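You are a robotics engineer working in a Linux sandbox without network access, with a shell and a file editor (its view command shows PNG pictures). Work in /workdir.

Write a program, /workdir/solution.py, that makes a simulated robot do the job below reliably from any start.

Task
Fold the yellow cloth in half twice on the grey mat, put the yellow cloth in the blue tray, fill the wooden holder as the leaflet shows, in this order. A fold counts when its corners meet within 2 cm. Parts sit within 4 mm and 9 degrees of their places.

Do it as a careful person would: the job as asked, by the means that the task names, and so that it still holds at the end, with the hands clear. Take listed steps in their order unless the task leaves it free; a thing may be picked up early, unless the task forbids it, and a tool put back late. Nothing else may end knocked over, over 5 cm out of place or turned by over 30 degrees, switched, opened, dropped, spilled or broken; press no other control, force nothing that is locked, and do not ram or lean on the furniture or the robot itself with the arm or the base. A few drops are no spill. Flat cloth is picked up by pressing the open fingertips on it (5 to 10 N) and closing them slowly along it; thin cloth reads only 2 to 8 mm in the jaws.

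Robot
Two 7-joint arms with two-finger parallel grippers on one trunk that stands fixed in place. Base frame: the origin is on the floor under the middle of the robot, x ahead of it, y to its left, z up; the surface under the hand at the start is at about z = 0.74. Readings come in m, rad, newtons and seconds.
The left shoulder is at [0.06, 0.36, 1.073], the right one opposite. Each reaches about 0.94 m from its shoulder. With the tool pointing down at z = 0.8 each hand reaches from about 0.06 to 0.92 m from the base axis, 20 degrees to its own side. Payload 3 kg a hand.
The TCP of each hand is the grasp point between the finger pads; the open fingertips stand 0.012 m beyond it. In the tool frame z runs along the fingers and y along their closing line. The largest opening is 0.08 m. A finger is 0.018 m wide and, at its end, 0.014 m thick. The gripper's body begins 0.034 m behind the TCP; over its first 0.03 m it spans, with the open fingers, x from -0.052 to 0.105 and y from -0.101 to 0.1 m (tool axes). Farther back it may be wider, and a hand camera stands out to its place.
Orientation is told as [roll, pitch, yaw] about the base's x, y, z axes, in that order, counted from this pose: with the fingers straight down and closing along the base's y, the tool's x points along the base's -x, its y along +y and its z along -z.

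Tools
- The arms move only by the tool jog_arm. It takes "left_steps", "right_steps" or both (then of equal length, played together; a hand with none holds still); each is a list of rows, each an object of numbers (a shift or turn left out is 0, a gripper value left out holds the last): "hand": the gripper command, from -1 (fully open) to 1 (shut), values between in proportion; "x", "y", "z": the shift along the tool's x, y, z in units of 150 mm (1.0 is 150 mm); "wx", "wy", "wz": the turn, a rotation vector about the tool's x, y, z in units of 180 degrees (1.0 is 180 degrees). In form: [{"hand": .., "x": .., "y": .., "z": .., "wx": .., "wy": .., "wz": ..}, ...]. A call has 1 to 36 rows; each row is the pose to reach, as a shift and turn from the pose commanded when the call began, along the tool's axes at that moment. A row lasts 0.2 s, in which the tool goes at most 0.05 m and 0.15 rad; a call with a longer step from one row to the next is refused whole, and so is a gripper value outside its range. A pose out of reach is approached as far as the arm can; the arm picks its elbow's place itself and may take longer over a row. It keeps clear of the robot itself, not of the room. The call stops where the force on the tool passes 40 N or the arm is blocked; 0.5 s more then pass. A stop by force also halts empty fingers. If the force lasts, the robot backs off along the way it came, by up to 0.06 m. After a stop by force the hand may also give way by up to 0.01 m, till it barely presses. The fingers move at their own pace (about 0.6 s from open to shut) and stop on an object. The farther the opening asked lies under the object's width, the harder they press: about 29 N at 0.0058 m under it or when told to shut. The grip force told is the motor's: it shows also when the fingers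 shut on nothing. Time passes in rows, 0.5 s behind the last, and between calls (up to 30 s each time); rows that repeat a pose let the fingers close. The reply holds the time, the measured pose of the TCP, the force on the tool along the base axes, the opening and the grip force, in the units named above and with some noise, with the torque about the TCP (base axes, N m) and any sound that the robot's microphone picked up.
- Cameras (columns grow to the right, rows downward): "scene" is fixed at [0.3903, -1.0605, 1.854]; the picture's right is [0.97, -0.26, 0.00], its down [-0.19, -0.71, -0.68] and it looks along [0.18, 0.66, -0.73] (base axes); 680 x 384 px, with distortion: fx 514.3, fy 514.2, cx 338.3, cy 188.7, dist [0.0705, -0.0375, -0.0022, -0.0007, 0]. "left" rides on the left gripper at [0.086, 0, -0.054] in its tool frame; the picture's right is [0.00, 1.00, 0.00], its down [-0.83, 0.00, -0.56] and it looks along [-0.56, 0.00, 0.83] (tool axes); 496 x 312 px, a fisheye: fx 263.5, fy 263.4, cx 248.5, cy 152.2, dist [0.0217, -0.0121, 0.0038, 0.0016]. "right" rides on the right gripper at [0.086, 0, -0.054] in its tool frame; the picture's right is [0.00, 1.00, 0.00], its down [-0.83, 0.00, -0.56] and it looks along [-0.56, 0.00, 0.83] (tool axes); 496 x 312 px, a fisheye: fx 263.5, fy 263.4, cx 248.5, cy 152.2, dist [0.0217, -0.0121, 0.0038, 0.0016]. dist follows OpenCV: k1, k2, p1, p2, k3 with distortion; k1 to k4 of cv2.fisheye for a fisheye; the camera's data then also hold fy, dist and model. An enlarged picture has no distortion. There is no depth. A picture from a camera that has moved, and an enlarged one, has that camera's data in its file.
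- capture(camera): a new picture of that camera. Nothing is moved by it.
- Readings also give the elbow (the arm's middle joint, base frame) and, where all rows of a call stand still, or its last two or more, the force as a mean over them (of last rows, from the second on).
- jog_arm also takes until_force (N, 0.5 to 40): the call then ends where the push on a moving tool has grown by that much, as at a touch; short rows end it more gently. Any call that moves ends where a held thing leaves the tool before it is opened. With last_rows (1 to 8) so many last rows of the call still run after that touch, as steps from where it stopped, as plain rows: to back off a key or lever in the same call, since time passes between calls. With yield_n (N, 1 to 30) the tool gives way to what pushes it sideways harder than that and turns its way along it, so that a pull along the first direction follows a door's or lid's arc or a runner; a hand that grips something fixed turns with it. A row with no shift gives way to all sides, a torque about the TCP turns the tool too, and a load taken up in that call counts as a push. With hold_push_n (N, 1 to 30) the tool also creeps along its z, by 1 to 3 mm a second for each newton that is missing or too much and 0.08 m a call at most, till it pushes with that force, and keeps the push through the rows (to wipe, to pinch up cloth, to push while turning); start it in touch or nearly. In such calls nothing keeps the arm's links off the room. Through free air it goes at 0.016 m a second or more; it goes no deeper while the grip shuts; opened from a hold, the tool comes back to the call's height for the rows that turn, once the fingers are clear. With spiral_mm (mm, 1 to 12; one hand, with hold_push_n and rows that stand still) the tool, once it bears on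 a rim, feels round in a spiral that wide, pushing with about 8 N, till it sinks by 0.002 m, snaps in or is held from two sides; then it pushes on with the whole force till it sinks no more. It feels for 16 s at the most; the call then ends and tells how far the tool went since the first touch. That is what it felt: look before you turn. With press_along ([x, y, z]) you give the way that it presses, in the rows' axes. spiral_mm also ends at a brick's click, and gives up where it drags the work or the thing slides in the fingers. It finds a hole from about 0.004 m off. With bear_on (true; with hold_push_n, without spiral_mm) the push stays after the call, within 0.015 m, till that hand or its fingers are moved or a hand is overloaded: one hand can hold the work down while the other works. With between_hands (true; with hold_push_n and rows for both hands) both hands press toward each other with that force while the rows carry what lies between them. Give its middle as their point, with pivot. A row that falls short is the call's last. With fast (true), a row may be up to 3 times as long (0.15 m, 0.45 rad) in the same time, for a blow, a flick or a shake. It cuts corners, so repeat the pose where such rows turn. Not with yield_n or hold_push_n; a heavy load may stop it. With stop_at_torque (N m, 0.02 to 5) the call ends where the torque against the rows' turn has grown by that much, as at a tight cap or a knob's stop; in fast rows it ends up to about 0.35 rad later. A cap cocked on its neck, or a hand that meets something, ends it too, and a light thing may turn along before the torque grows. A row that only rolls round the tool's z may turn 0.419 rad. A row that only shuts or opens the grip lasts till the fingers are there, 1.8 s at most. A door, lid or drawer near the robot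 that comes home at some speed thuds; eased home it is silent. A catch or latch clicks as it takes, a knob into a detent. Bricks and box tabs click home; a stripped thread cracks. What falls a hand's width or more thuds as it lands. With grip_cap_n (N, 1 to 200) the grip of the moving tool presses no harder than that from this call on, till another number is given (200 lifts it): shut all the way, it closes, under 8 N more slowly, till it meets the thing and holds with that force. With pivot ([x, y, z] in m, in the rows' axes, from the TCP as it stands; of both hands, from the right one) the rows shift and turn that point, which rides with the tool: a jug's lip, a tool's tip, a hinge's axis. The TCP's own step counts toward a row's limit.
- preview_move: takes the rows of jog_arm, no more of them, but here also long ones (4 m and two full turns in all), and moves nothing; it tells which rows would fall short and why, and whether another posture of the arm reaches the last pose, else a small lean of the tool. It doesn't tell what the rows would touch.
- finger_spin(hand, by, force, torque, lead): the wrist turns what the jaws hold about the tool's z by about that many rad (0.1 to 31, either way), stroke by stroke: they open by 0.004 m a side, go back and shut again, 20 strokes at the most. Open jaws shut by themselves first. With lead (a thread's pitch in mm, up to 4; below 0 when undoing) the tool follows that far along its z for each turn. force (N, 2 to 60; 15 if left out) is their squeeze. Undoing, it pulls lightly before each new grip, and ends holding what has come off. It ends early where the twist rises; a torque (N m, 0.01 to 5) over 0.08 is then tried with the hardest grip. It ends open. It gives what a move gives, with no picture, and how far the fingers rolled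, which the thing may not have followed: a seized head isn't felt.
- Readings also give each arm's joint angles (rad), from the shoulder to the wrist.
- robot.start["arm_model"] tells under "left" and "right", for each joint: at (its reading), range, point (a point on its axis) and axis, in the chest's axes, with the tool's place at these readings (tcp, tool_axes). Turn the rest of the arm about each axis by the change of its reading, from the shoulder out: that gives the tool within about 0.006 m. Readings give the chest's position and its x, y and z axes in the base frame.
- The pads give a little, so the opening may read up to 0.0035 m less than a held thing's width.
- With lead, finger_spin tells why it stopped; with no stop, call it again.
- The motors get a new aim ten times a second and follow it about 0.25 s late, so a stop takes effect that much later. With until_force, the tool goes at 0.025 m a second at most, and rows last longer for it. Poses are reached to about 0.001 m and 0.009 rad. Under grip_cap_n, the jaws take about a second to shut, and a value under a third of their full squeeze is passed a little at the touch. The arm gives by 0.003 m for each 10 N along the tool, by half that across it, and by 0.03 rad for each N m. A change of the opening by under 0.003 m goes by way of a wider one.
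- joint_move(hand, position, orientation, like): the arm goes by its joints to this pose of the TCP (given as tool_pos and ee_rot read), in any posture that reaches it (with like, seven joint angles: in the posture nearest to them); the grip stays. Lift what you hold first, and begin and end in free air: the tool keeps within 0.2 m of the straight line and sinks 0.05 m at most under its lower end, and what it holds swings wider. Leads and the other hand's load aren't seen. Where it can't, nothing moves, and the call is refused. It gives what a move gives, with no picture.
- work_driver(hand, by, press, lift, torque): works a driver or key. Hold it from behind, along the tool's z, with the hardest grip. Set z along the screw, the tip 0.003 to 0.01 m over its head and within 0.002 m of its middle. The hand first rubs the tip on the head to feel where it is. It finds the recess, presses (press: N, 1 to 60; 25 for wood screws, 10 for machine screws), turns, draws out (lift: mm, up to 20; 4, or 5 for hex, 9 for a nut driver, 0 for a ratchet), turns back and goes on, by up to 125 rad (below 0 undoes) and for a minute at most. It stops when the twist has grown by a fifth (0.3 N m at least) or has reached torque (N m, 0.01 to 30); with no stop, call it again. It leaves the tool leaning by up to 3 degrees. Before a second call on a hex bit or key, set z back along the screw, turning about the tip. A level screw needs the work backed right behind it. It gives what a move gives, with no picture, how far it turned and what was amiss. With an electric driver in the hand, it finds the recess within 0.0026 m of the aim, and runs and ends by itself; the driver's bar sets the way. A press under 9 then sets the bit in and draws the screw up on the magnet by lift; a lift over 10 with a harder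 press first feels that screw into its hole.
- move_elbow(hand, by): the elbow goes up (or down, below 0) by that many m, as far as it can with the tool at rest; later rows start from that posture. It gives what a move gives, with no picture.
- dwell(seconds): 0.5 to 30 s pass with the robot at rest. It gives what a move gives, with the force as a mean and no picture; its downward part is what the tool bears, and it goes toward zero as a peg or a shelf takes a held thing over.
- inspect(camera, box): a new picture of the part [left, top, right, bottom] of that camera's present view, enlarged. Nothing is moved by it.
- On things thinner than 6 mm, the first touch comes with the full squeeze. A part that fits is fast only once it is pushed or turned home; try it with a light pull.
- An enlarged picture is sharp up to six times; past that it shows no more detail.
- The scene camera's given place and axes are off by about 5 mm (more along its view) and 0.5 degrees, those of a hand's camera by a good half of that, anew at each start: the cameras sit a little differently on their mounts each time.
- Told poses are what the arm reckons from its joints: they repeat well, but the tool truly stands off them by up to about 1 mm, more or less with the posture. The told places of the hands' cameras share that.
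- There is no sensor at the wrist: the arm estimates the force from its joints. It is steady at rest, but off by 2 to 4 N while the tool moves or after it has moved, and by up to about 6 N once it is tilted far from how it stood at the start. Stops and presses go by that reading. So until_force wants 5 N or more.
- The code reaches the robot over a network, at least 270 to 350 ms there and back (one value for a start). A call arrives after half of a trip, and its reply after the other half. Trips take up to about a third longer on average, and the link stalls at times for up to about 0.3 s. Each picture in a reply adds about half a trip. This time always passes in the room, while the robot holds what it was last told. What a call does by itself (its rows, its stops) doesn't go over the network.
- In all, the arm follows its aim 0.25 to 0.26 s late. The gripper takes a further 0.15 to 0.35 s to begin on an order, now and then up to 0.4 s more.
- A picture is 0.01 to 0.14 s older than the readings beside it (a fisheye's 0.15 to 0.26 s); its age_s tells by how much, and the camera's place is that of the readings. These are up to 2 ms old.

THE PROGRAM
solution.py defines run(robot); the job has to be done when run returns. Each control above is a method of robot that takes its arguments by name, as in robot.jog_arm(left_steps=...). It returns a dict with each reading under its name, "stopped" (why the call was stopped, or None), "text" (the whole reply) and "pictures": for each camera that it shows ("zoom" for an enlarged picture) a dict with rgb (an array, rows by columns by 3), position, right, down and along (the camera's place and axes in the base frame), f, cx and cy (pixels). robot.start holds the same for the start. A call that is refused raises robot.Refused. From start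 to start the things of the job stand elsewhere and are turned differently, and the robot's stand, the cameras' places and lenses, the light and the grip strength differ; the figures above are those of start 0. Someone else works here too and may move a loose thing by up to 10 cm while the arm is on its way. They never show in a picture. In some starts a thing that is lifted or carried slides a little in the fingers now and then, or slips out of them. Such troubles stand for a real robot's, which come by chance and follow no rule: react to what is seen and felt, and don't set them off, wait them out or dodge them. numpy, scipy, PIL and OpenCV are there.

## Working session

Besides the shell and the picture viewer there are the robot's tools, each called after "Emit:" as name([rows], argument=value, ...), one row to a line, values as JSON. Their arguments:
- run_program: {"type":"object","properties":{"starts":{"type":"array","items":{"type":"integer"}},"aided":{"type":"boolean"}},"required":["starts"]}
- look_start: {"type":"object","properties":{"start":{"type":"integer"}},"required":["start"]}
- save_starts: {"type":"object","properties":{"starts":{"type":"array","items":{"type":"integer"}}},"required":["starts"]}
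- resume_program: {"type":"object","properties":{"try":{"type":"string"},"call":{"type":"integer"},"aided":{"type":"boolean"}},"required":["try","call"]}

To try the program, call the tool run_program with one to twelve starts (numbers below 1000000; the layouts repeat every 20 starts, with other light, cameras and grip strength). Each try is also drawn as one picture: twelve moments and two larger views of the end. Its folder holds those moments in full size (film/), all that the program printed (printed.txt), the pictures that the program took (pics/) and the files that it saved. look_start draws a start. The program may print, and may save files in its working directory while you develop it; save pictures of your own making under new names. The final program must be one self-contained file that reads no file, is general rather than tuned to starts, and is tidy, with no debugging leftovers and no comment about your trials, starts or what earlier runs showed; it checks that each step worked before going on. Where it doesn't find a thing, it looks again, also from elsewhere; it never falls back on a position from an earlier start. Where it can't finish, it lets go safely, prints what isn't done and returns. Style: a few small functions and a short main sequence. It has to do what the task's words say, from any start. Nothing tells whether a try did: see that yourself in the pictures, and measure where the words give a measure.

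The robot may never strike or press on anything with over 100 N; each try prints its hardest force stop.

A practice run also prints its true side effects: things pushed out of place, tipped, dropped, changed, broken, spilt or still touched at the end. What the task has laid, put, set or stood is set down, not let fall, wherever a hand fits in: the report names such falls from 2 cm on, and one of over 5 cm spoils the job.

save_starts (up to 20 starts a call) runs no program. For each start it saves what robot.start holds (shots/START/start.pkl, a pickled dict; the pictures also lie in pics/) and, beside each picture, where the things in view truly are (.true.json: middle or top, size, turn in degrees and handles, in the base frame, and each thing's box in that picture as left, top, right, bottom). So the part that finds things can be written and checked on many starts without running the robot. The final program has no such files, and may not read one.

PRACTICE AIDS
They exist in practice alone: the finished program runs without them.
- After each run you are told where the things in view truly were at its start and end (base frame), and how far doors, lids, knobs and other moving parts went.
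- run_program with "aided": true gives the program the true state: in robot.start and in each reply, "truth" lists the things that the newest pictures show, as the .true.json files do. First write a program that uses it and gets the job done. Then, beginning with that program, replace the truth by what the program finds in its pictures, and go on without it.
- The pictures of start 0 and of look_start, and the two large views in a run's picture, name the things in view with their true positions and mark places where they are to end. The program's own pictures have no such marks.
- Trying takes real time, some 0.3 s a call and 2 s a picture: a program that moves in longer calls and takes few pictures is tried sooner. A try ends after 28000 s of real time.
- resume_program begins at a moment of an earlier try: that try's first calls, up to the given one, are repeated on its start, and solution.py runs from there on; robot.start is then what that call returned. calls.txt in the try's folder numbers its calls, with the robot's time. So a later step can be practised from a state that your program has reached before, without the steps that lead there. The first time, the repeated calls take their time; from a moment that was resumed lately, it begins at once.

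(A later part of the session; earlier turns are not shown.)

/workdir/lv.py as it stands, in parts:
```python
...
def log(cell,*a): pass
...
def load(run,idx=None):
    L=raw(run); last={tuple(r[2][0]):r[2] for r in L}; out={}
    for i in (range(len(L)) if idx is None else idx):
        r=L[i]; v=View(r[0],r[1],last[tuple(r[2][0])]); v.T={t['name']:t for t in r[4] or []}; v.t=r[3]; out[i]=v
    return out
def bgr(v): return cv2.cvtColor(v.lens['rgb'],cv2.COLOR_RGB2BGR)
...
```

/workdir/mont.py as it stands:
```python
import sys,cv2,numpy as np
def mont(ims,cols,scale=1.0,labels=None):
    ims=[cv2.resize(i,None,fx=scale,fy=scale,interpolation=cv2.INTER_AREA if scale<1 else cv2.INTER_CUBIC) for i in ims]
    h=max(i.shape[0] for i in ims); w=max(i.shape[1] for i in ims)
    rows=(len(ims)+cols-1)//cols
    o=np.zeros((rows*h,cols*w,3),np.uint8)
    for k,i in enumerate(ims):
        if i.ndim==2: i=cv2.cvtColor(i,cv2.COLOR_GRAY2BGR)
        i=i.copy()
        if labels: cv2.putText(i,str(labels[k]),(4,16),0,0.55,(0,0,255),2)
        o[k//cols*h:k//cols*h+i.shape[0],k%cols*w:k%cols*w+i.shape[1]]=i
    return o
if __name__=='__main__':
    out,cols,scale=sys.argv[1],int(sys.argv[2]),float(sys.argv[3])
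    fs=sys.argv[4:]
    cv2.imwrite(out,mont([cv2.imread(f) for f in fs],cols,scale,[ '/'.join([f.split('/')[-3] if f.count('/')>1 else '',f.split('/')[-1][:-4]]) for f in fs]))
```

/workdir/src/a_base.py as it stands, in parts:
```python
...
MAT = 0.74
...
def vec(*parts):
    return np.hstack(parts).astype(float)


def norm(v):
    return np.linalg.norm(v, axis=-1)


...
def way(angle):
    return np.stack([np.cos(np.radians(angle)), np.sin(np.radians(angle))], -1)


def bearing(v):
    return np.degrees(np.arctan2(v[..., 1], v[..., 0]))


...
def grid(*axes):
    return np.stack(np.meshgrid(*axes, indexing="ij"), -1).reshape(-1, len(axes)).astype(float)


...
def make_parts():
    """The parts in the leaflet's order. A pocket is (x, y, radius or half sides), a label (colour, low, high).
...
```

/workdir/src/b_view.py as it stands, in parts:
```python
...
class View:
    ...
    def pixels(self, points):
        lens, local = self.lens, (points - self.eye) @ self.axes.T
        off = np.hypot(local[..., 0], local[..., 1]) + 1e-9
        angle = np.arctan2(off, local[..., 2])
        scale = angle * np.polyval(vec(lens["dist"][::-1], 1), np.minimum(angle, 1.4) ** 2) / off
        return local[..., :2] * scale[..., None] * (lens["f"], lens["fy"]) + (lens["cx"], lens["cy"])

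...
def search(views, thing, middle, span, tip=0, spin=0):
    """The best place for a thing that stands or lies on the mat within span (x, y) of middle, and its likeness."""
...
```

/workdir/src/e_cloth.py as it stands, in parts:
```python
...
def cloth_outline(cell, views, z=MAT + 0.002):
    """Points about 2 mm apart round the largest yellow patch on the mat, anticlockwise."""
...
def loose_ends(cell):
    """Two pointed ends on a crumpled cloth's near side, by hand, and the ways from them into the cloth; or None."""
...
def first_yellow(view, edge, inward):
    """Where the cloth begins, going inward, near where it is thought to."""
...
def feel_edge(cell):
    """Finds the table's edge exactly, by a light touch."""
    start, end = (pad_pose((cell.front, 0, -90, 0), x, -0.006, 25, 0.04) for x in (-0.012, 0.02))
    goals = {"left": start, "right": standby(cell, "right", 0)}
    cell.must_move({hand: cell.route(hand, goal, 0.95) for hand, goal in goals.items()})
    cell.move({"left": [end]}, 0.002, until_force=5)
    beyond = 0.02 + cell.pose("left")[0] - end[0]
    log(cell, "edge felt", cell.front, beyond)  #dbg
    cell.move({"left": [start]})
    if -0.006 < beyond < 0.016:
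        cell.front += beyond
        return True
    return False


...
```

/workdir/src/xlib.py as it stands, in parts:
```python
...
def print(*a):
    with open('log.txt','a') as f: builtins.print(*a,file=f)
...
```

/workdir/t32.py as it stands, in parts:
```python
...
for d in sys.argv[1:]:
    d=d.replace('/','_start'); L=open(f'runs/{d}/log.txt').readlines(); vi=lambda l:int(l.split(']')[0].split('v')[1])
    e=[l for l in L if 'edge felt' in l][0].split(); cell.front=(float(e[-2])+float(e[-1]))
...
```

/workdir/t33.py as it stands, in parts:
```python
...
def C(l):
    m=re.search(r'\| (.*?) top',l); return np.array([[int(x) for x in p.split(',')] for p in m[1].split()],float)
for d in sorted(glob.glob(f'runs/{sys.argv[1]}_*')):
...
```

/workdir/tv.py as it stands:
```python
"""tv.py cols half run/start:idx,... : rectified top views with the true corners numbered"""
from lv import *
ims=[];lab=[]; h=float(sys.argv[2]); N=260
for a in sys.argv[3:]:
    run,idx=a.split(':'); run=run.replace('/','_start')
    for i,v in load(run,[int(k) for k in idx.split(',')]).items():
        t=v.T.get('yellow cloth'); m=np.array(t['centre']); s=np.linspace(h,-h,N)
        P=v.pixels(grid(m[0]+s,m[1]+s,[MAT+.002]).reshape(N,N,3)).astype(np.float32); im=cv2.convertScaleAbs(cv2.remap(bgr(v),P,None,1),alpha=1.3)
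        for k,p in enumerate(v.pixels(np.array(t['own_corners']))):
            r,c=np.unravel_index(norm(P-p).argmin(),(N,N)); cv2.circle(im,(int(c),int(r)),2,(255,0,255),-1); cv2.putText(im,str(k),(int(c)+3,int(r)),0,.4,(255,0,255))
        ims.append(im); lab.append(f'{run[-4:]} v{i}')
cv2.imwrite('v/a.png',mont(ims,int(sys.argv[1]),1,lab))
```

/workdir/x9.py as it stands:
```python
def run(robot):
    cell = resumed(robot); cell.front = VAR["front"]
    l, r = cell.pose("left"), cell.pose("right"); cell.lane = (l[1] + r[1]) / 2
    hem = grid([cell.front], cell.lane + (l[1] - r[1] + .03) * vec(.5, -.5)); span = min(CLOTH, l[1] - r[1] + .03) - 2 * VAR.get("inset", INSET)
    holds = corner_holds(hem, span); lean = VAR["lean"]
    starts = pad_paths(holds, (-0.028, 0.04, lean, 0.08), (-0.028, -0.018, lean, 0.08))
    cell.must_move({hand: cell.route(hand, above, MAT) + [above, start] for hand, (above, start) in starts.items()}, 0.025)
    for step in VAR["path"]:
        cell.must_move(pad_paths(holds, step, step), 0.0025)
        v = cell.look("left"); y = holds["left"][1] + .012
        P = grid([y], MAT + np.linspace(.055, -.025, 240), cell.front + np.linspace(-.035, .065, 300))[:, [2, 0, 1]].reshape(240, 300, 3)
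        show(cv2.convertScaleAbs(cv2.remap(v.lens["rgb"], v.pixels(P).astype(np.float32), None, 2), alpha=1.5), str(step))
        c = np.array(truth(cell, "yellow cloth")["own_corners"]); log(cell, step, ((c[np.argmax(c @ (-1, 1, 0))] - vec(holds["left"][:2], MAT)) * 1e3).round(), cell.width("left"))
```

Emit:
run_program(starts=[2260,2261,2262,2266,2267,2268,2270,2271,2272,2274,2278,2279], aided=true)

```text
start 2260: the program ran to its end; ended at 441 s after 222 calls; force stops 0; side effects: none; picture: runs/046_start2260/film.png
truly, at the start (base frame, m): yellow cloth middle [0.63, 0.098, 0.755], its own corners [[0.652, 0.12, 0.741], [0.682, 0.06, 0.741], [0.52, 0.056, 0.741], [0.588, 0.225, 0.743]], 27% lying open; grey mat top [0.78, 0.045, 0.74], turned -90.0 degrees; cloth tray top [0.591, 0.393, 0.744], turned -106.0 degrees; finger cot jar middle [0.632, -0.468, 0.769], turned -78.0 degrees; cleaner bottle middle [0.516, -0.148, 0.79], turned -97.0 degrees; oil bottle middle [0.49, -0.287, 0.787], turned -133.0 degrees; dusting brush middle [0.547, -0.328, 0.787], turned -91.0 degrees; deburring stone middle [0.575, -0.149, 0.777], turned -40.0 degrees; wooden holder middle [0.705, -0.285, 0.754], turned -90.0 degrees; blue tray middle [0.591, 0.393, 0.754], turned -106.0 degrees
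truly, at the end (base frame, m): yellow cloth middle [0.59, 0.394, 0.748], its own corners [[0.505, 0.344, 0.747], [0.502, 0.35, 0.749], [0.502, 0.35, 0.751], [0.505, 0.35, 0.745]], 27% lying open; grey mat top [0.78, 0.045, 0.74], turned -90.0 degrees; cloth tray top [0.591, 0.393, 0.744], turned -106.0 degrees; finger cot jar middle [0.632, -0.468, 0.769], turned -78.0 degrees; cleaner bottle middle [0.562, -0.236, 0.79], turned -97.0 degrees; oil bottle middle [0.49, -0.287, 0.787], turned -133.0 degrees; dusting brush middle [0.547, -0.328, 0.787], turned -91.0 degrees; deburring stone middle [0.541, -0.414, 0.777], turned -119.0 degrees; blue tray middle [0.591, 0.393, 0.754], turned -106.0 degrees; wooden holder middle [0.705, -0.285, 0.754], turned -90.0 degrees

start 2261: the program ran to its end; ended at 411 s after 204 calls; force stops 0; side effects: none; picture: runs/046_start2261/film.png
truly, at the start (base frame, m): yellow cloth middle [0.671, 0.027, 0.755], its own corners [[0.684, 0.049, 0.741], [0.73, -0.003, 0.741], [0.573, -0.042, 0.741], [0.593, 0.153, 0.741]], 33% lying open; grey mat top [0.83, 0.045, 0.74], turned -90.0 degrees; cloth tray top [0.809, 0.371, 0.744], turned -60.0 degrees; finger cot jar middle [0.766, -0.073, 0.769], turned 50.0 degrees; cleaner bottle middle [0.549, -0.289, 0.79], turned 106.0 degrees; oil bottle middle [0.519, -0.123, 0.787], turned -96.0 degrees; dusting brush middle [0.633, -0.369, 0.787], turned -100.0 degrees; deburring stone middle [0.546, -0.211, 0.777], turned -104.0 degrees; wooden holder middle [0.755, -0.285, 0.754], turned -90.0 degrees; blue tray middle [0.809, 0.371, 0.754], turned -60.0 degrees
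truly, at the end (base frame, m): yellow cloth middle [0.812, 0.375, 0.748], its own corners [[0.787, 0.279, 0.745], [0.778, 0.287, 0.758], [0.782, 0.281, 0.751], [0.79, 0.278, 0.748]], 27% lying open; grey mat top [0.83, 0.045, 0.74], turned -90.0 degrees; cloth tray top [0.809, 0.371, 0.744], turned -60.0 degrees; finger cot jar middle [0.768, -0.467, 0.769], turned 50.0 degrees; cleaner bottle middle [0.549, -0.289, 0.79], turned 106.0 degrees; oil bottle middle [0.628, -0.248, 0.787], turned -95.0 degrees; dusting brush middle [0.633, -0.369, 0.787], turned -100.0 degrees; deburring stone middle [0.59, -0.447, 0.777], turned -90.0 degrees; blue tray middle [0.809, 0.371, 0.754], turned -60.0 degrees; wooden holder middle [0.755, -0.285, 0.754], turned -90.0 degrees

start 2262: the program ran to its end; ended at 762 s after 360 calls; force stops 0; side effects: none; picture: runs/046_start2262/film.png
truly, at the start (base frame, m): yellow cloth middle [0.775, 0.117, 0.758], its own corners [[0.789, 0.141, 0.745], [0.832, 0.084, 0.741], [0.676, 0.083, 0.741], [0.699, 0.249, 0.742]], 34% lying open; grey mat top [0.93, 0.095, 0.74], turned -90.0 degrees; cloth tray top [0.784, 0.411, 0.744], turned -67.0 degrees; finger cot jar middle [0.678, -0.414, 0.769], turned 155.0 degrees; cleaner bottle middle [0.667, -0.159, 0.79], turned 149.0 degrees; oil bottle middle [0.81, -0.374, 0.787], turned -108.0 degrees; dusting brush middle [0.653, -0.237, 0.787], turned -105.0 degrees; deburring stone middle [0.745, -0.16, 0.777], turned -38.0 degrees
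truly, at the end (base frame, m): yellow cloth middle [0.756, 0.035, 0.746], its own corners [[0.628, -0.116, 0.747], [0.767, 0.023, 0.742], [0.823, 0.157, 0.744], [0.635, 0.164, 0.741]], 63% lying open; grey mat top [0.93, 0.095, 0.74], turned -90.0 degrees; cloth tray top [0.784, 0.411, 0.744], turned -67.0 degrees; finger cot jar middle [0.678, -0.414, 0.769], turned 155.0 degrees; cleaner bottle middle [0.711, -0.306, 0.79], turned 147.0 degrees; oil bottle middle [0.81, -0.374, 0.787], turned -108.0 degrees; dusting brush middle [0.653, -0.237, 0.787], turned -105.0 degrees; deburring stone middle [0.77, -0.456, 0.777], turned -60.0 degrees; wooden holder middle [0.855, -0.235, 0.754], turned -90.0 degrees; leaflet middle [1.071, -0.171, 0.873], turned -76.0 degrees; thickness head middle [0.91, -0.83, 0.815], turned -90.0 degrees
Trying again: the cleaner bottle slipped
Trying again: the fingers did not get all of the hem
Trying again: the cloth's hem does not lie straight
Trying again: the pinch missed the cloth
Not done

start 2266: the program ran to its end; ended at 514 s after 256 calls; force stops 1, the hardest at 40 N; side effects: none; picture: runs/046_start2266/film.png
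truly, at the start (base frame, m): yellow cloth middle [0.64, 0.078, 0.758], its own corners [[0.64, 0.116, 0.741], [0.697, 0.065, 0.741], [0.604, -0.036, 0.741], [0.52, 0.16, 0.741]], 31% lying open; grey mat top [0.78, 0.045, 0.74], turned -90.0 degrees; cloth tray top [0.605, 0.34, 0.744], turned -59.0 degrees; finger cot jar middle [0.555, -0.152, 0.769], turned 34.0 degrees; cleaner bottle middle [0.673, -0.115, 0.79], turned -2.0 degrees; oil bottle middle [0.476, -0.438, 0.787], turned 72.0 degrees; dusting brush middle [0.514, -0.22, 0.787], turned -96.0 degrees; deburring stone middle [0.593, -0.254, 0.777], turned -91.0 degrees; wooden holder middle [0.705, -0.285, 0.754], turned -90.0 degrees; blue tray middle [0.605, 0.34, 0.754], turned -59.0 degrees
truly, at the end (base frame, m): yellow cloth middle [0.608, 0.341, 0.749], its own corners [[0.59, 0.244, 0.747], [0.575, 0.249, 0.752], [0.574, 0.249, 0.754], [0.581, 0.249, 0.747]], 27% lying open; grey mat top [0.78, 0.045, 0.74], turned -90.0 degrees; cloth tray top [0.605, 0.34, 0.744], turned -59.0 degrees; finger cot jar middle [0.578, -0.457, 0.769], turned 34.0 degrees; cleaner bottle middle [0.57, -0.346, 0.79], turned -2.0 degrees; oil bottle middle [0.476, -0.438, 0.787], turned 72.0 degrees; dusting brush middle [0.489, -0.296, 0.787], turned -157.0 degrees; deburring stone middle [0.678, -0.456, 0.777], turned -91.0 degrees; blue tray middle [0.605, 0.34, 0.754], turned -59.0 degrees; wooden holder middle [0.705, -0.285, 0.754], turned -90.0 degrees
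Trying again: the pinch was stopped

start 2267: the program ran to its end; ended at 426 s after 209 calls; force stops 0; side effects: none; picture: runs/046_start2267/film.png
truly, at the start (base frame, m): yellow cloth middle [0.714, 0.106, 0.758], its own corners [[0.72, 0.129, 0.743], [0.766, 0.077, 0.741], [0.625, 0.044, 0.741], [0.611, 0.206, 0.742]], 29% lying open; grey mat top [0.88, 0.045, 0.74], turned -90.0 degrees; cloth tray top [0.828, 0.415, 0.744], turned -122.0 degrees; finger cot jar middle [0.589, -0.444, 0.769], turned 74.0 degrees; cleaner bottle middle [0.813, -0.14, 0.79], turned 68.0 degrees; oil bottle middle [0.731, -0.444, 0.787], turned 56.0 degrees; dusting brush middle [0.674, -0.264, 0.787], turned -123.0 degrees; deburring stone middle [0.719, -0.153, 0.777], turned -35.0 degrees; wooden holder middle [0.805, -0.285, 0.754], turned -90.0 degrees; blue tray middle [0.828, 0.415, 0.754], turned -122.0 degrees
truly, at the end (base frame, m): yellow cloth middle [0.835, 0.416, 0.751], its own corners [[0.857, 0.32, 0.745], [0.847, 0.326, 0.758], [0.852, 0.318, 0.755], [0.855, 0.319, 0.748]], 26% lying open; grey mat top [0.88, 0.045, 0.74], turned -90.0 degrees; cloth tray top [0.828, 0.415, 0.744], turned -122.0 degrees; finger cot jar middle [0.589, -0.444, 0.769], turned 74.0 degrees; cleaner bottle middle [0.629, -0.189, 0.79], turned 69.0 degrees; oil bottle middle [0.731, -0.444, 0.787], turned 56.0 degrees; dusting brush middle [0.674, -0.264, 0.787], turned -123.0 degrees; deburring stone middle [0.69, -0.328, 0.746], turned 74.0 degrees; blue tray middle [0.828, 0.415, 0.754], turned -122.0 degrees; wooden holder middle [0.805, -0.285, 0.754], turned -90.0 degrees
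Trying again: the cleaner bottle slipped
Trying again: the deburring stone slipped

start 2268: the program ran to its end; ended at 494 s after 249 calls; force stops 0; side effects: none; picture: runs/046_start2268/film.png
truly, at the start (base frame, m): yellow cloth middle [0.729, 0.059, 0.759], its own corners [[0.727, 0.076, 0.741], [0.78, 0.031, 0.741], [0.643, -0.009, 0.741], [0.636, 0.174, 0.742]], 32% lying open; grey mat top [0.88, -0.005, 0.74], turned -90.0 degrees; cloth tray top [0.856, 0.309, 0.744], turned -110.0 degrees; finger cot jar middle [0.745, -0.555, 0.769], turned 74.0 degrees; cleaner bottle middle [0.795, -0.193, 0.79], turned -109.0 degrees; oil bottle middle [0.703, -0.251, 0.787], turned -80.0 degrees; dusting brush middle [0.63, -0.351, 0.787], turned -70.0 degrees; deburring stone middle [0.635, -0.225, 0.777], turned -59.0 degrees
truly, at the end (base frame, m): yellow cloth middle [0.86, 0.308, 0.748], its own corners [[0.767, 0.268, 0.75], [0.772, 0.273, 0.751], [0.77, 0.271, 0.753], [0.765, 0.274, 0.75]], 26% lying open; grey mat top [0.88, -0.005, 0.74], turned -90.0 degrees; cloth tray top [0.856, 0.309, 0.744], turned -110.0 degrees; finger cot jar middle [0.745, -0.555, 0.769], turned 74.0 degrees; cleaner bottle middle [0.667, -0.437, 0.79], turned -109.0 degrees; oil bottle middle [0.648, -0.525, 0.787], turned -80.0 degrees; dusting brush middle [0.63, -0.351, 0.787], turned -70.0 degrees; deburring stone middle [0.597, -0.276, 0.777], turned -91.0 degrees; blue tray middle [0.856, 0.309, 0.754], turned -110.0 degrees; wooden holder middle [0.805, -0.335, 0.754], turned -90.0 degrees

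start 2270: the program ran to its end; ended at 357 s after 173 calls; force stops 0; side effects: none; picture: runs/046_start2270/film.png
truly, at the start (base frame, m): yellow cloth middle [0.545, 0.014, 0.757], its own corners [[0.543, 0.034, 0.741], [0.598, 0.002, 0.741], [0.456, -0.066, 0.741], [0.435, 0.106, 0.741]], 31% lying open; grey mat top [0.73, 0.045, 0.74], turned -90.0 degrees; cloth tray top [0.653, 0.371, 0.744], turned -89.0 degrees; finger cot jar middle [0.489, -0.409, 0.769], turned -170.0 degrees; cleaner bottle middle [0.465, -0.264, 0.79], turned -43.0 degrees; oil bottle middle [0.421, -0.466, 0.787], turned 9.0 degrees; dusting brush middle [0.538, -0.342, 0.787], turned -114.0 degrees; deburring stone middle [0.567, -0.164, 0.777], turned -81.0 degrees; wooden holder middle [0.655, -0.285, 0.754], turned -90.0 degrees; leaflet middle [0.913, -0.302, 0.873], turned -98.0 degrees
truly, at the end (base frame, m): yellow cloth middle [0.654, 0.373, 0.748], its own corners [[0.585, 0.301, 0.745], [0.585, 0.312, 0.758], [0.582, 0.304, 0.751], [0.582, 0.301, 0.749]], 25% lying open; grey mat top [0.73, 0.045, 0.74], turned -90.0 degrees; cloth tray top [0.653, 0.371, 0.744], turned -89.0 degrees; finger cot jar middle [0.489, -0.409, 0.769], turned -170.0 degrees; cleaner bottle middle [0.465, -0.264, 0.79], turned -43.0 degrees; oil bottle middle [0.421, -0.466, 0.787], turned 9.0 degrees; dusting brush middle [0.538, -0.342, 0.787], turned -114.0 degrees; deburring stone middle [0.577, -0.449, 0.777], turned -119.0 degrees; blue tray middle [0.653, 0.371, 0.754], turned -89.0 degrees; wooden holder middle [0.655, -0.285, 0.754], turned -90.0 degrees; leaflet middle [0.913, -0.302, 0.873], turned -98.0 degrees

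start 2271: the program ran to its end; ended at 348 s after 180 calls; force stops 0; side effects: none; picture: runs/046_start2271/film.png
truly, at the start (base frame, m): yellow cloth middle [0.706, 0.113, 0.756], its own corners [[0.694, 0.14, 0.742], [0.77, 0.111, 0.741], [0.669, -0.006, 0.741], [0.577, 0.174, 0.742]], 33% lying open; grey mat top [0.83, 0.045, 0.74], turned -90.0 degrees; cloth tray top [0.708, 0.39, 0.744], turned -66.0 degrees; finger cot jar middle [0.576, -0.437, 0.769], turned -43.0 degrees; cleaner bottle middle [0.676, -0.075, 0.79], turned -157.0 degrees; oil bottle middle [0.582, -0.301, 0.787], turned -56.0 degrees; dusting brush middle [0.665, -0.337, 0.787], turned -80.0 degrees; deburring stone middle [0.578, -0.233, 0.777], turned -74.0 degrees; wooden holder middle [0.755, -0.285, 0.754], turned -90.0 degrees; blue tray middle [0.708, 0.39, 0.754], turned -66.0 degrees
truly, at the end (base frame, m): yellow cloth middle [0.711, 0.395, 0.748], its own corners [[0.675, 0.303, 0.745], [0.674, 0.311, 0.762], [0.672, 0.304, 0.755], [0.677, 0.3, 0.752]], 27% lying open; grey mat top [0.83, 0.045, 0.74], turned -90.0 degrees; cloth tray top [0.708, 0.39, 0.744], turned -66.0 degrees; finger cot jar middle [0.576, -0.437, 0.769], turned -43.0 degrees; cleaner bottle middle [0.679, -0.457, 0.79], turned -157.0 degrees; oil bottle middle [0.582, -0.301, 0.787], turned -56.0 degrees; dusting brush middle [0.665, -0.337, 0.787], turned -80.0 degrees; deburring stone middle [0.578, -0.233, 0.777], turned -74.0 degrees; blue tray middle [0.708, 0.39, 0.754], turned -66.0 degrees; wooden holder middle [0.755, -0.285, 0.754], turned -90.0 degrees

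start 2272: the program ran to its end; ended at 687 s after 348 calls; force stops 0; side effects: none; picture: runs/046_start2272/film.png
truly, at the start (base frame, m): yellow cloth middle [0.711, 0.052, 0.759], its own corners [[0.722, 0.07, 0.743], [0.762, 0.009, 0.741], [0.62, -0.003, 0.741], [0.635, 0.169, 0.742]], 27% lying open; grey mat top [0.83, -0.005, 0.74], turned -90.0 degrees; cloth tray top [0.773, 0.286, 0.744], turned -117.0 degrees; finger cot jar middle [0.751, -0.512, 0.769], turned -23.0 degrees; cleaner bottle middle [0.692, -0.118, 0.79], turned -15.0 degrees; oil bottle middle [0.53, -0.117, 0.787], turned -54.0 degrees; dusting brush middle [0.63, -0.419, 0.787], turned -73.0 degrees; deburring stone middle [0.709, -0.173, 0.777], turned -43.0 degrees; blue tray middle [0.773, 0.286, 0.754], turned -117.0 degrees; wooden holder middle [0.755, -0.335, 0.754], turned -90.0 degrees
truly, at the end (base frame, m): yellow cloth middle [0.779, 0.291, 0.751], its own corners [[0.691, 0.244, 0.746], [0.686, 0.271, 0.752], [0.682, 0.253, 0.751], [0.689, 0.267, 0.747]], 26% lying open; grey mat top [0.83, -0.005, 0.74], turned -90.0 degrees; cloth tray top [0.773, 0.286, 0.744], turned -117.0 degrees; finger cot jar middle [0.751, -0.512, 0.769], turned -23.0 degrees; cleaner bottle middle [0.62, -0.35, 0.79], turned -15.0 degrees; oil bottle middle [0.585, -0.5, 0.787], turned -54.0 degrees; dusting brush middle [0.63, -0.419, 0.787], turned -73.0 degrees; deburring stone middle [0.556, -0.38, 0.777], turned -91.0 degrees; blue tray middle [0.773, 0.286, 0.754], turned -117.0 degrees; wooden holder middle [0.755, -0.335, 0.754], turned -90.0 degrees

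start 2274: the program ran to its end; ended at 402 s after 203 calls; force stops 0; side effects: none; picture: runs/046_start2274/film.png
truly, at the start (base frame, m): yellow cloth middle [0.652, 0.016, 0.756], its own corners [[0.652, 0.034, 0.741], [0.718, 0.004, 0.741], [0.604, -0.085, 0.741], [0.513, 0.068, 0.742]], 29% lying open; grey mat top [0.78, -0.005, 0.74], turned -90.0 degrees; cloth tray top [0.613, 0.374, 0.744], turned -119.0 degrees; finger cot jar middle [0.672, -0.162, 0.769], turned 56.0 degrees; cleaner bottle middle [0.592, -0.477, 0.79], turned -169.0 degrees; oil bottle middle [0.543, -0.37, 0.787], turned -104.0 degrees; dusting brush middle [0.599, -0.278, 0.787], turned -119.0 degrees; deburring stone middle [0.494, -0.225, 0.777], turned -92.0 degrees; wooden holder middle [0.705, -0.335, 0.754], turned -90.0 degrees
truly, at the end (base frame, m): yellow cloth middle [0.617, 0.377, 0.748], its own corners [[0.642, 0.281, 0.745], [0.637, 0.287, 0.758], [0.639, 0.281, 0.75], [0.64, 0.279, 0.748]], 26% lying open; grey mat top [0.78, -0.005, 0.74], turned -90.0 degrees; cloth tray top [0.613, 0.374, 0.744], turned -119.0 degrees; finger cot jar middle [0.699, -0.52, 0.769], turned 56.0 degrees; cleaner bottle middle [0.592, -0.477, 0.79], turned -169.0 degrees; oil bottle middle [0.543, -0.37, 0.787], turned -104.0 degrees; dusting brush middle [0.599, -0.278, 0.787], turned -119.0 degrees; deburring stone middle [0.508, -0.276, 0.777], turned -120.0 degrees; blue tray middle [0.613, 0.374, 0.754], turned -119.0 degrees; wooden holder middle [0.705, -0.335, 0.754], turned -90.0 degrees; leaflet middle [0.885, -0.303, 0.873], turned -90.0 degrees

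start 2278: the program ran to its end; ended at 610 s after 297 calls; force stops 0; side effects: none; picture: runs/046_start2278/film.png
truly, at the start (base frame, m): yellow cloth middle [0.757, 0.172, 0.754], its own corners [[0.777, 0.193, 0.741], [0.814, 0.129, 0.741], [0.657, 0.121, 0.741], [0.689, 0.303, 0.742]], 30% lying open; grey mat top [0.88, 0.145, 0.74], turned -90.0 degrees; cloth tray top [0.76, 0.504, 0.744], turned -71.0 degrees; finger cot jar middle [0.597, -0.279, 0.769], turned 160.0 degrees; cleaner bottle middle [0.575, -0.078, 0.79], turned -180.0 degrees; oil bottle middle [0.641, -0.151, 0.787], turned 21.0 degrees; dusting brush middle [0.718, -0.121, 0.787], turned -102.0 degrees; deburring stone middle [0.627, -0.069, 0.777], turned -82.0 degrees; wooden holder middle [0.805, -0.185, 0.754], turned -90.0 degrees
truly, at the end (base frame, m): yellow cloth middle [0.765, 0.51, 0.749], its own corners [[0.714, 0.423, 0.745], [0.718, 0.428, 0.753], [0.714, 0.426, 0.751], [0.724, 0.418, 0.75]], 27% lying open; grey mat top [0.88, 0.145, 0.74], turned -90.0 degrees; cloth tray top [0.76, 0.504, 0.744], turned -71.0 degrees; finger cot jar middle [0.597, -0.279, 0.769], turned 160.0 degrees; cleaner bottle middle [0.684, -0.335, 0.79], turned -180.0 degrees; oil bottle middle [0.613, -0.175, 0.787], turned 21.0 degrees; dusting brush middle [0.773, -0.355, 0.787], turned -42.0 degrees; deburring stone middle [0.674, -0.225, 0.777], turned -120.0 degrees; blue tray middle [0.76, 0.504, 0.754], turned -71.0 degrees; wooden holder middle [0.805, -0.185, 0.754], turned -90.0 degrees
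Trying again: the fingers did not get all of the hem

start 2279: the program ran to its end; ended at 603 s after 294 calls; force stops 0; side effects: none; picture: runs/046_start2279/film.png
truly, at the start (base frame, m): yellow cloth middle [0.671, 0.134, 0.756], its own corners [[0.673, 0.147, 0.741], [0.726, 0.101, 0.741], [0.581, 0.062, 0.741], [0.579, 0.25, 0.742]], 31% lying open; grey mat top [0.83, 0.095, 0.74], turned -90.0 degrees; cloth tray top [0.609, 0.399, 0.744], turned -90.0 degrees; finger cot jar middle [0.673, 0.001, 0.769], turned 28.0 degrees; cleaner bottle middle [0.599, -0.38, 0.79], turned 5.0 degrees; oil bottle middle [0.605, -0.175, 0.787], turned -165.0 degrees; dusting brush middle [0.632, -0.301, 0.787], turned -110.0 degrees; deburring stone middle [0.619, -0.226, 0.777], turned -85.0 degrees; wooden holder middle [0.755, -0.235, 0.754], turned -90.0 degrees; blue tray middle [0.609, 0.399, 0.754], turned -90.0 degrees; leaflet middle [0.956, -0.285, 0.873], turned -97.0 degrees
truly, at the end (base frame, m): yellow cloth middle [0.576, 0.125, 0.744], its own corners [[0.51, 0.197, 0.749], [0.511, 0.193, 0.753], [0.511, 0.203, 0.742], [0.508, 0.2, 0.742]], 26% lying open; grey mat top [0.83, 0.095, 0.74], turned -90.0 degrees; cloth tray top [0.609, 0.399, 0.744], turned -90.0 degrees; cleaner bottle middle [0.599, -0.38, 0.79], turned 5.0 degrees; blue tray middle [0.609, 0.399, 0.754], turned -90.0 degrees; wooden holder middle [0.755, -0.235, 0.754], turned -90.0 degrees
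Trying again: the pinch missed the cloth
Trying again: the pinch missed the cloth
Trying again: the cloth's hem does not lie straight
Not done
```

```bash
cd /workdir; python3 sm.py 046; python3 rel2.py 046
```

```text
2260 0 12 v12:o0.27 SP v17:o0.5 SP v24:o0.93 F1 w1.6/1.6 v40:(6,7,292) TU v42:(6,7,289) F2 w2.8/2.4 UNWIND@373 v56:(3,5,8) ST w4.0 v63:(2,5,8)
2261 0 12 v12:o0.33 SP v21:o0.69 F1 w1.6/1.6 v35:(7,8,292) TU v37:(8,10,294) F2 w2.3/2.3 v51:(6,7,18) ST w3.9 v58:(4,8,18)
2262 0 12 STOP@41 !cleaner_bottle_slipped v14:o0.34 SP v19:o0.6 SP v24:o0.71 SP v29:o0.69 F1 w1.8/0.8 !fingers_did_not_get_all v37:o0.67 SP v42:o0.78 F1 w1.5/1.8 v56:(12,21,302) TU v58:(13,17,300) F2 w2.1/2.5 !cloth's_hem_does_not_lie SHORT@549 v76:o0.48 SP v83:o0.54 SP !pinch_missed_the_cloth v86:o0.5 SP SHORT@712 v91:o0.63
2266 1 12 v18:o0.31 SP v23:o0.84 SP STOP@224 !pinch_was_stopped v26:o0.8 SP v31:o0.78 F1 w1.7/1.7 v45:(5,10,297) TU v47:(4,5,294) F2 w2.2/2.2 UNWIND@449 v61:(4,6,12) ST w4.1 v68:(2,8,18)
2267 1 12 STOP@40 !cleaner_bottle_slipped v12:o0.29 SP v17:o0.84 STOP@192 !deburring_stone_slipped v20:o0.84 F1 w1.8/1.8 v36:(9,10,289) TU v38:(6,10,292) F2 w3.0/2.5 v50:(2,8,15) ST w4.5 v57:(4,8,17)
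2268 0 12 v12:o0.32 SP v21:o0.84 SP v30:o0.86 F1 w2.5/1.9 v46:(6,25,296) TU v48:(3,26,294) F2 w2.9/2.3 v62:(3,5,7) ST w4.2 v69:(3,5,7)
2270 1 12 v9:o0.31 SP v14:o0.93 F1 w1.8/1.8 v28:(15,16,293) TU UNWIND@221 v30:(16,17,298) F2 w2.4/2.4 UNWIND@291 v42:(4,6,19) ST w4.2 v49:(4,5,17)
2271 0 12 v9:o0.33 SP v14:o0.88 F1 w1.5/2.0 v30:(9,10,293) TU v32:(9,11,294) F2 w3.0/2.5 v46:(5,7,19) ST w4.3 v53:(7,8,19)
2272 0 12 v15:o0.27 SP v20:o0.76 SP v25:o0.75 SP v30:o0.77 SP v35:o0.76 GA v38:o0.4 SP v47:o0.85 F1 w1.3/1.7 v61:(7,12,298) TU v63:(7,11,293) F2 w2.6/2.3 v77:(8,14,27) ST w4.0 v84:(7,14,28)
2274 1 12 v9:o0.29 SP v18:o0.85 F1 w1.8/2.0 v34:(8,11,293) TU v36:(9,11,293) F2 w2.4/2.4 v48:(1,2,14) ST w4.2 v55:(3,4,15)
2278 1 12 v18:o0.3 SP v23:o0.78 SP v28:o0.85 F1 w0.6/1.8 !fingers_did_not_get_all v36:o0.81 SP v41:o0.75 F1 w1.8/2.6 v57:(4,22,294) TU v59:(5,14,294) F2 w2.1/2.4 v73:(6,10,17) ST w4.0 v80:(5,7,13)
2279 1 12 v13:o0.31 SP !pinch_missed_the_cloth v16:o0.31 SP v21:o0.54 SP !pinch_missed_the_cloth v24:o0.52 SP v29:o0.56 GA v33:o0.4 SP v40:o0.73 SP v45:o0.76 F1 !cloth's_hem_does_not_lie v48:o0.76 SP v53:o0.96 F1 w8.1/2.1 v67:(7,9,295) TU v69:(7,8,293) F2 w2.3/2.3
fold1 L | R: laid>opened>end
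2260  15, -1,18 >   4,  2, 5 >   4,  2, 5 |  14,  1,18 >   3, -3, 7 >   3, -4, 4
2261  18,  4,21 >   4,  1, 7 >   5,  2, 5 |  14,  3,17 >   3,  3,10 >   2,  3, 7
2266  14, -8,23 >  -1, -3, 5 >  -2, -2, 4 |  15, -9,13 >   6, -8, 0 >   6, -8, 0
2267  18, -1,20 >   6,  1,12 >   5,  1, 7 |  17, -2, 8 >   9,  0, 4 >   9,  0, 4
2268  22, -4, 8 >  19, -4, 2 >  24, -5, 2 |  12, -2,20 >   2, -5, 3 >   2, -5, 2
2270  21, -3,20 >  15,  2,11 >  14,  3, 5 |  18, 15,16 >   6, 10,15 >   5,  8,13
2271  17, -7,22 >   7,  0, 7 >   7,  0, 6 |  18,  6,17 >   8,  2, 7 >   7,  2, 7
2272  13, -8,17 >   3, -6, 3 >   3, -6, 3 |  17, -8,11 >   6, -9,-4 >   8, -9,-3
2274  17, -3,18 >   6,  1, 6 >   6,  1, 5 |  18,  4,18 >   8,  3,10 >   7,  2, 8
2278  15, -3,21 >   1, -1, 4 >   1, -1, 4 |  20,  5,17 >  13,  4, 2 >  21,  5, 3
fold2 laid|opened|end
2260  -2, -4, 3  12, -1,19  11, -3,25 |  -2, -4, 3   0,  0, 6  -2,  0, 9 |  -2, -4, 3   0,  0, 6  -2,  0, 8 =8
2261  -5, -4, 3  15, -2,23  14, -1,23 |  -5, -4, 3   7,  1,15   2,  1, 7 |  -5, -4, 3   7,  1,15   2,  1, 6 =18
2266  -6, -7, 2  10, -1,20   9, -4,27 |  -6, -7, 1   0,  2, 6  -3,  0, 8 |  -6, -7, 1   0,  2, 6  -3,  0, 7 =12
2267  -2, -1, 3  13, -5,22  12, -1,24 |  -2, -1, 2   7, -3,13   1,  1,11 |  -2, -1, 1   7, -3,13   1,  1,10 =15
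2268   5,  2, 0  16, -2,13  15, -3,19 |   5,  3, 0   7, -1, 1   4, -1, 3 |   5,  2,-1   7, -2, 1   5, -2, 3 =7
2270   1,  3, 8  20, -2,20  18,  0,24 |   1,  4, 5  13,  0,16   4,  3, 6 |   1,  4, 4  13,  0,14   4,  3, 6 =19
2271  -3, -2, 8  14,-10,25  13, -4,26 |  -3, -2, 8   6, -8,17   1, -1,11 |  -3, -2, 6   6, -8,16   1, -1, 9 =19
2272 -19,-17, 1   7, -2,17   2,-11,32 | -19,-16, 2   1,  0, 9 -12, -7,18 | -18,-15, 0   2,  2, 7 -12, -4, 7 =27
2274  -1,  0, 4  16, -4,22  15,  0,24 |   0,  1, 2   5, -4,12   1,  1, 3 |   0,  1, 2   5, -4,12   1,  1, 3 =14
2278  -7, -8, 7  12, -7,16  11,-17,18 |  -8, -8, 5   1, -6, 4   2,-17,10 |  -7, -8, 5   2, -5, 3   0,-15, 8 =17
stow laid|opened|end
2260  -4, -3, 5  -1,  2, 9  -2,  2,12 |  -4, -3, 5   0,  3, 7   0,  3,10 |  -6, -2, 2  -1,  3, 4  -1,  3, 6 =8
2261  -2, -3, 2   6,  4, 5   2,  2, 4 |  -4, -2, 2   9,  4, 6   3,  4, 4 |  -2, -2, 3  12,  3,13   4,  3, 6 =18
2266  -6, -7, 2   2,  3, 7   0,  2,10 |  -6, -4, 6   5,  8, 7   5,  8, 9 |  -9, -5, 0   3,  5, 5   4,  6, 7 =18
2267   1,  1, 3   4,  1, 2   2,  2, 6 |   1,  1, 3   8,  0, 5   3,  3, 7 |   1,  2, 3  12,  0,13   3,  4,10 =17
2268   3,  5,-4   3,  1,-3   2,  1, 1 |   5,  4,-1   4, -1,-2   2,  0, 2 |   5,  4, 0   7, -3, 1   4, -2, 3 =7
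2270   1,  2, 5   5,  2, 2   3,  3, 5 |   0,  1, 5   8,  1, 5   2,  2, 6 |   0,  3, 4  11,  0,13   3,  3, 6 =17
2271  -3, -2, 4   2, -2, 2   1,  1, 4 |  -3, -2, 5   6, -1, 9   1,  3, 6 |  -4, -1, 7   8, -2,17   2,  2,10 =19
2272 -21,-15, 5   2,  4, 7 -13, -8,15 | -21,-10,-1   3,  4, 7 -11, -2,17 | -20,-11,-1   3,  4, 5 -16,  1, 4 =28
2274   1,  2, 4   2, -1, 2   2,  1, 5 |   2,  1, 3   4, -3, 4   2,  0, 4 |   1,  3, 3   7, -3,13   3,  1, 5 =15
2278  -8, -7, 4  -1, -2, 3  -3, -4, 3 |  -8, -9, 3   1,  1, 2   1, -1, 3 |  -8, -8, 5   3, -1, 6   4, -5, 8 =13
```

```bash
cd /workdir; sed -i 's/N=260/N=int(1600\/max(6,int(sys.argv[1])))/; s/im=cv2.convertScaleAbs(cv2.remap(bgr(v),P,None,1),alpha=1.3)/im=cv2.remap(bgr(v),P,None,1); im=np.uint8(((im\/np.percentile(im,99))**1.8*240).clip(0,255))/' tv.py; python3 tv.py 8 0.2 046/2262:19,24,29,37,42,56,58,76 046/2272:20,25,30,35,38,47,61,63 046/2279:21,29,33,40,45,53 046/2266:23,31 046/2278:23,28,41,57 046/2268:21,30,46 046/2260:24
```

```text
(no output)
```

View /workdir/v/a.png

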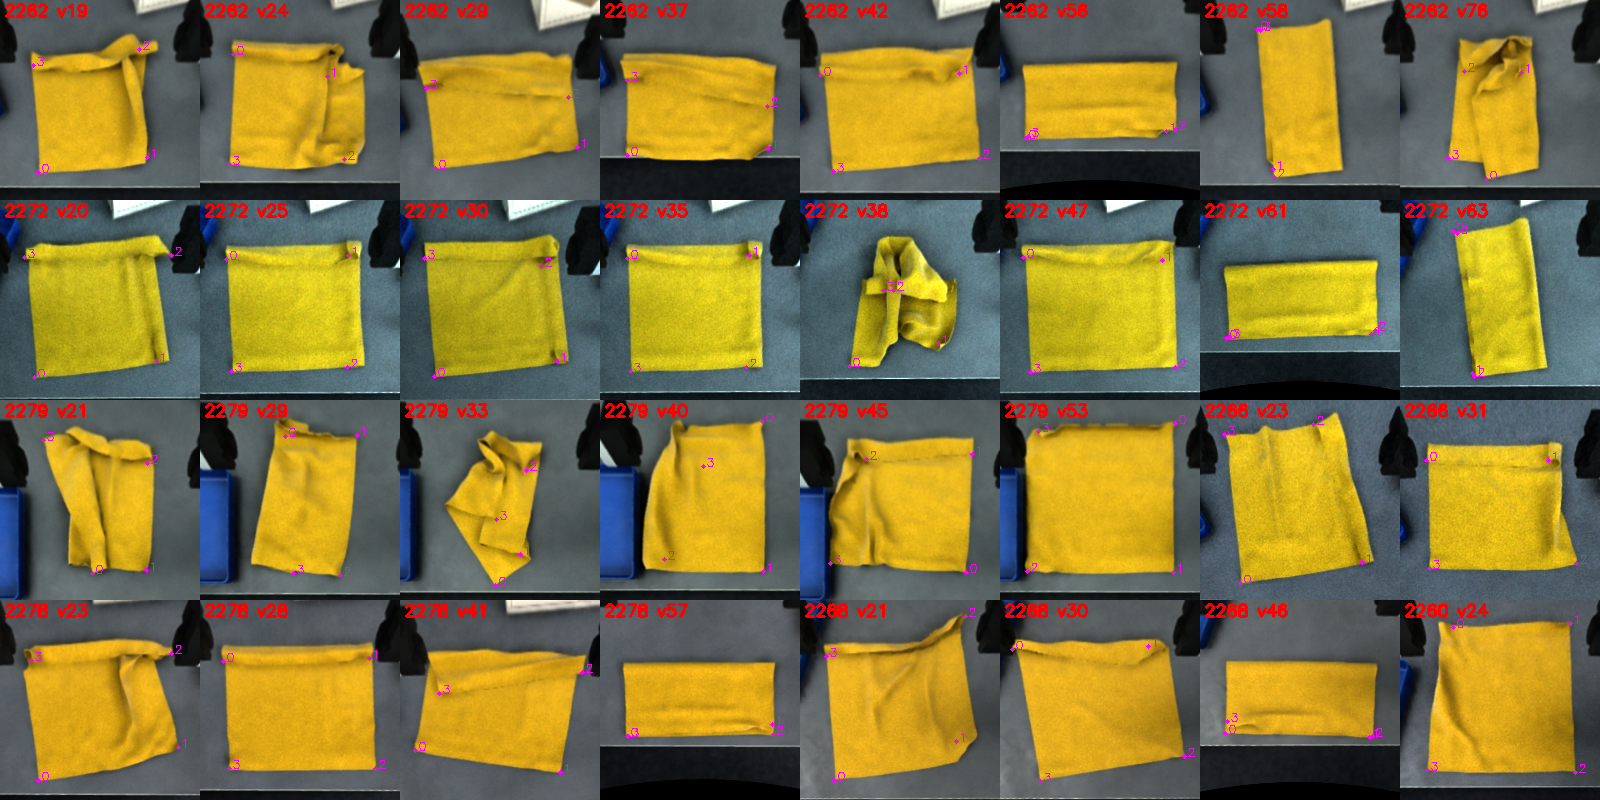

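```bash
cd /workdir && cat > t34.py <<'E'
"""first spread: close view of the right corner with finger footprints, sorted by outcome"""
from lv import *
import re
class K: pass
cell=K(); cell.parts=make_parts(); cell.parts[0].place=vec(.5,-.9,.8,0,0,0)
def C(l):
    m=re.search(r'\| (.*?) top',l); return np.array([[int(x) for x in p.split(',')] for p in m[1].split()],float)
R=[]; N=176
for d in sys.argv[1:]:
    d=d.replace('/','_start'); L=open(f'runs/{d}/log.txt').readlines(); vi=lambda l:int(l.split(']')[0].split('v')[1])
    e=[l for l in L if 'edge felt' in l][0].split(); cell.front=(float(e[-2])+float(e[-1]))
    j=min(i for i,l in enumerate(L) if '] PINCH' in l); a=vi(L[j]); nx=[l for l in L[j:] if 'LOOK' in l][0]; W=eval(re.search(r'PINCH (\[.*?\])',L[j])[1])
    if min(W)<.001: continue
    v,vl,vr=load(d,[a-2,a-1,a]).values(); cell.cloth=cloth_outline(cell,[v]); ends,ways=loose_ends(cell)
    spot=first_yellow(vr,ends['right'],ways['right'])+.019*ways['right']; f=bearing(ends['left']-ends['right'])-90; c=C(nx); w=norm(c[0]-c[1]); sk=c[1,0]-c[0,0]
    h=.06; s=np.linspace(h,-h,N); A=way(f+vec(0,90)); G=grid(s,s)@A+spot; P=vr.pixels(np.c_[G,np.full(len(G),MAT+.002)].reshape(N,N,3)).astype(np.float32); im=cv2.remap(bgr(vr),P,None,1)
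    im=np.uint8(((im/np.percentile(im,99))**1.8*240).clip(0,255)); px=lambda q:(int((h-q[1])*N/2/h),int((h-q[0])*N/2/h))
    for k in (1,-1): cv2.rectangle(im,px((k*.022-.002,.009)),px((k*.036-.002,-.009)),(255,0,0),1)
    cv2.circle(im,px(A@(np.array(vr.T['yellow cloth']['own_corners'][2][:2])-spot)),2,(255,0,255),-1)
    R.append((sk+3*(292-w),im,'%s w%.0f s%.0f'%(d[-3:],w,sk),bearing(ways['right'])-f,W[1]))
R.sort(key=lambda r:r[0]); print(' '.join('%.0f/%.1f'%(r[3],r[4]*1e3) for r in R))
cv2.imwrite('v/a.png',mont([r[1] for r in R],9,1,[r[2] for r in R]))
E
python3 t34.py $(ls runs | grep '^04[236]' | sed 's/_start/\//')
```

```text
60/3.2 62/2.5 56/2.9 67/3.0 68/2.6 59/2.7 34/2.6 58/2.4 46/3.1 61/2.9 61/2.7 57/3.5 63/3.1 40/3.2 67/3.0 62/3.0 51/2.7 44/2.9 65/3.3 35/2.6 44/3.5 44/3.4 45/3.0 61/3.0 33/2.5 76/2.5 59/2.7 64/3.0 58/2.7 45/2.7 73/2.7 57/3.1 39/2.9 32/3.2
```

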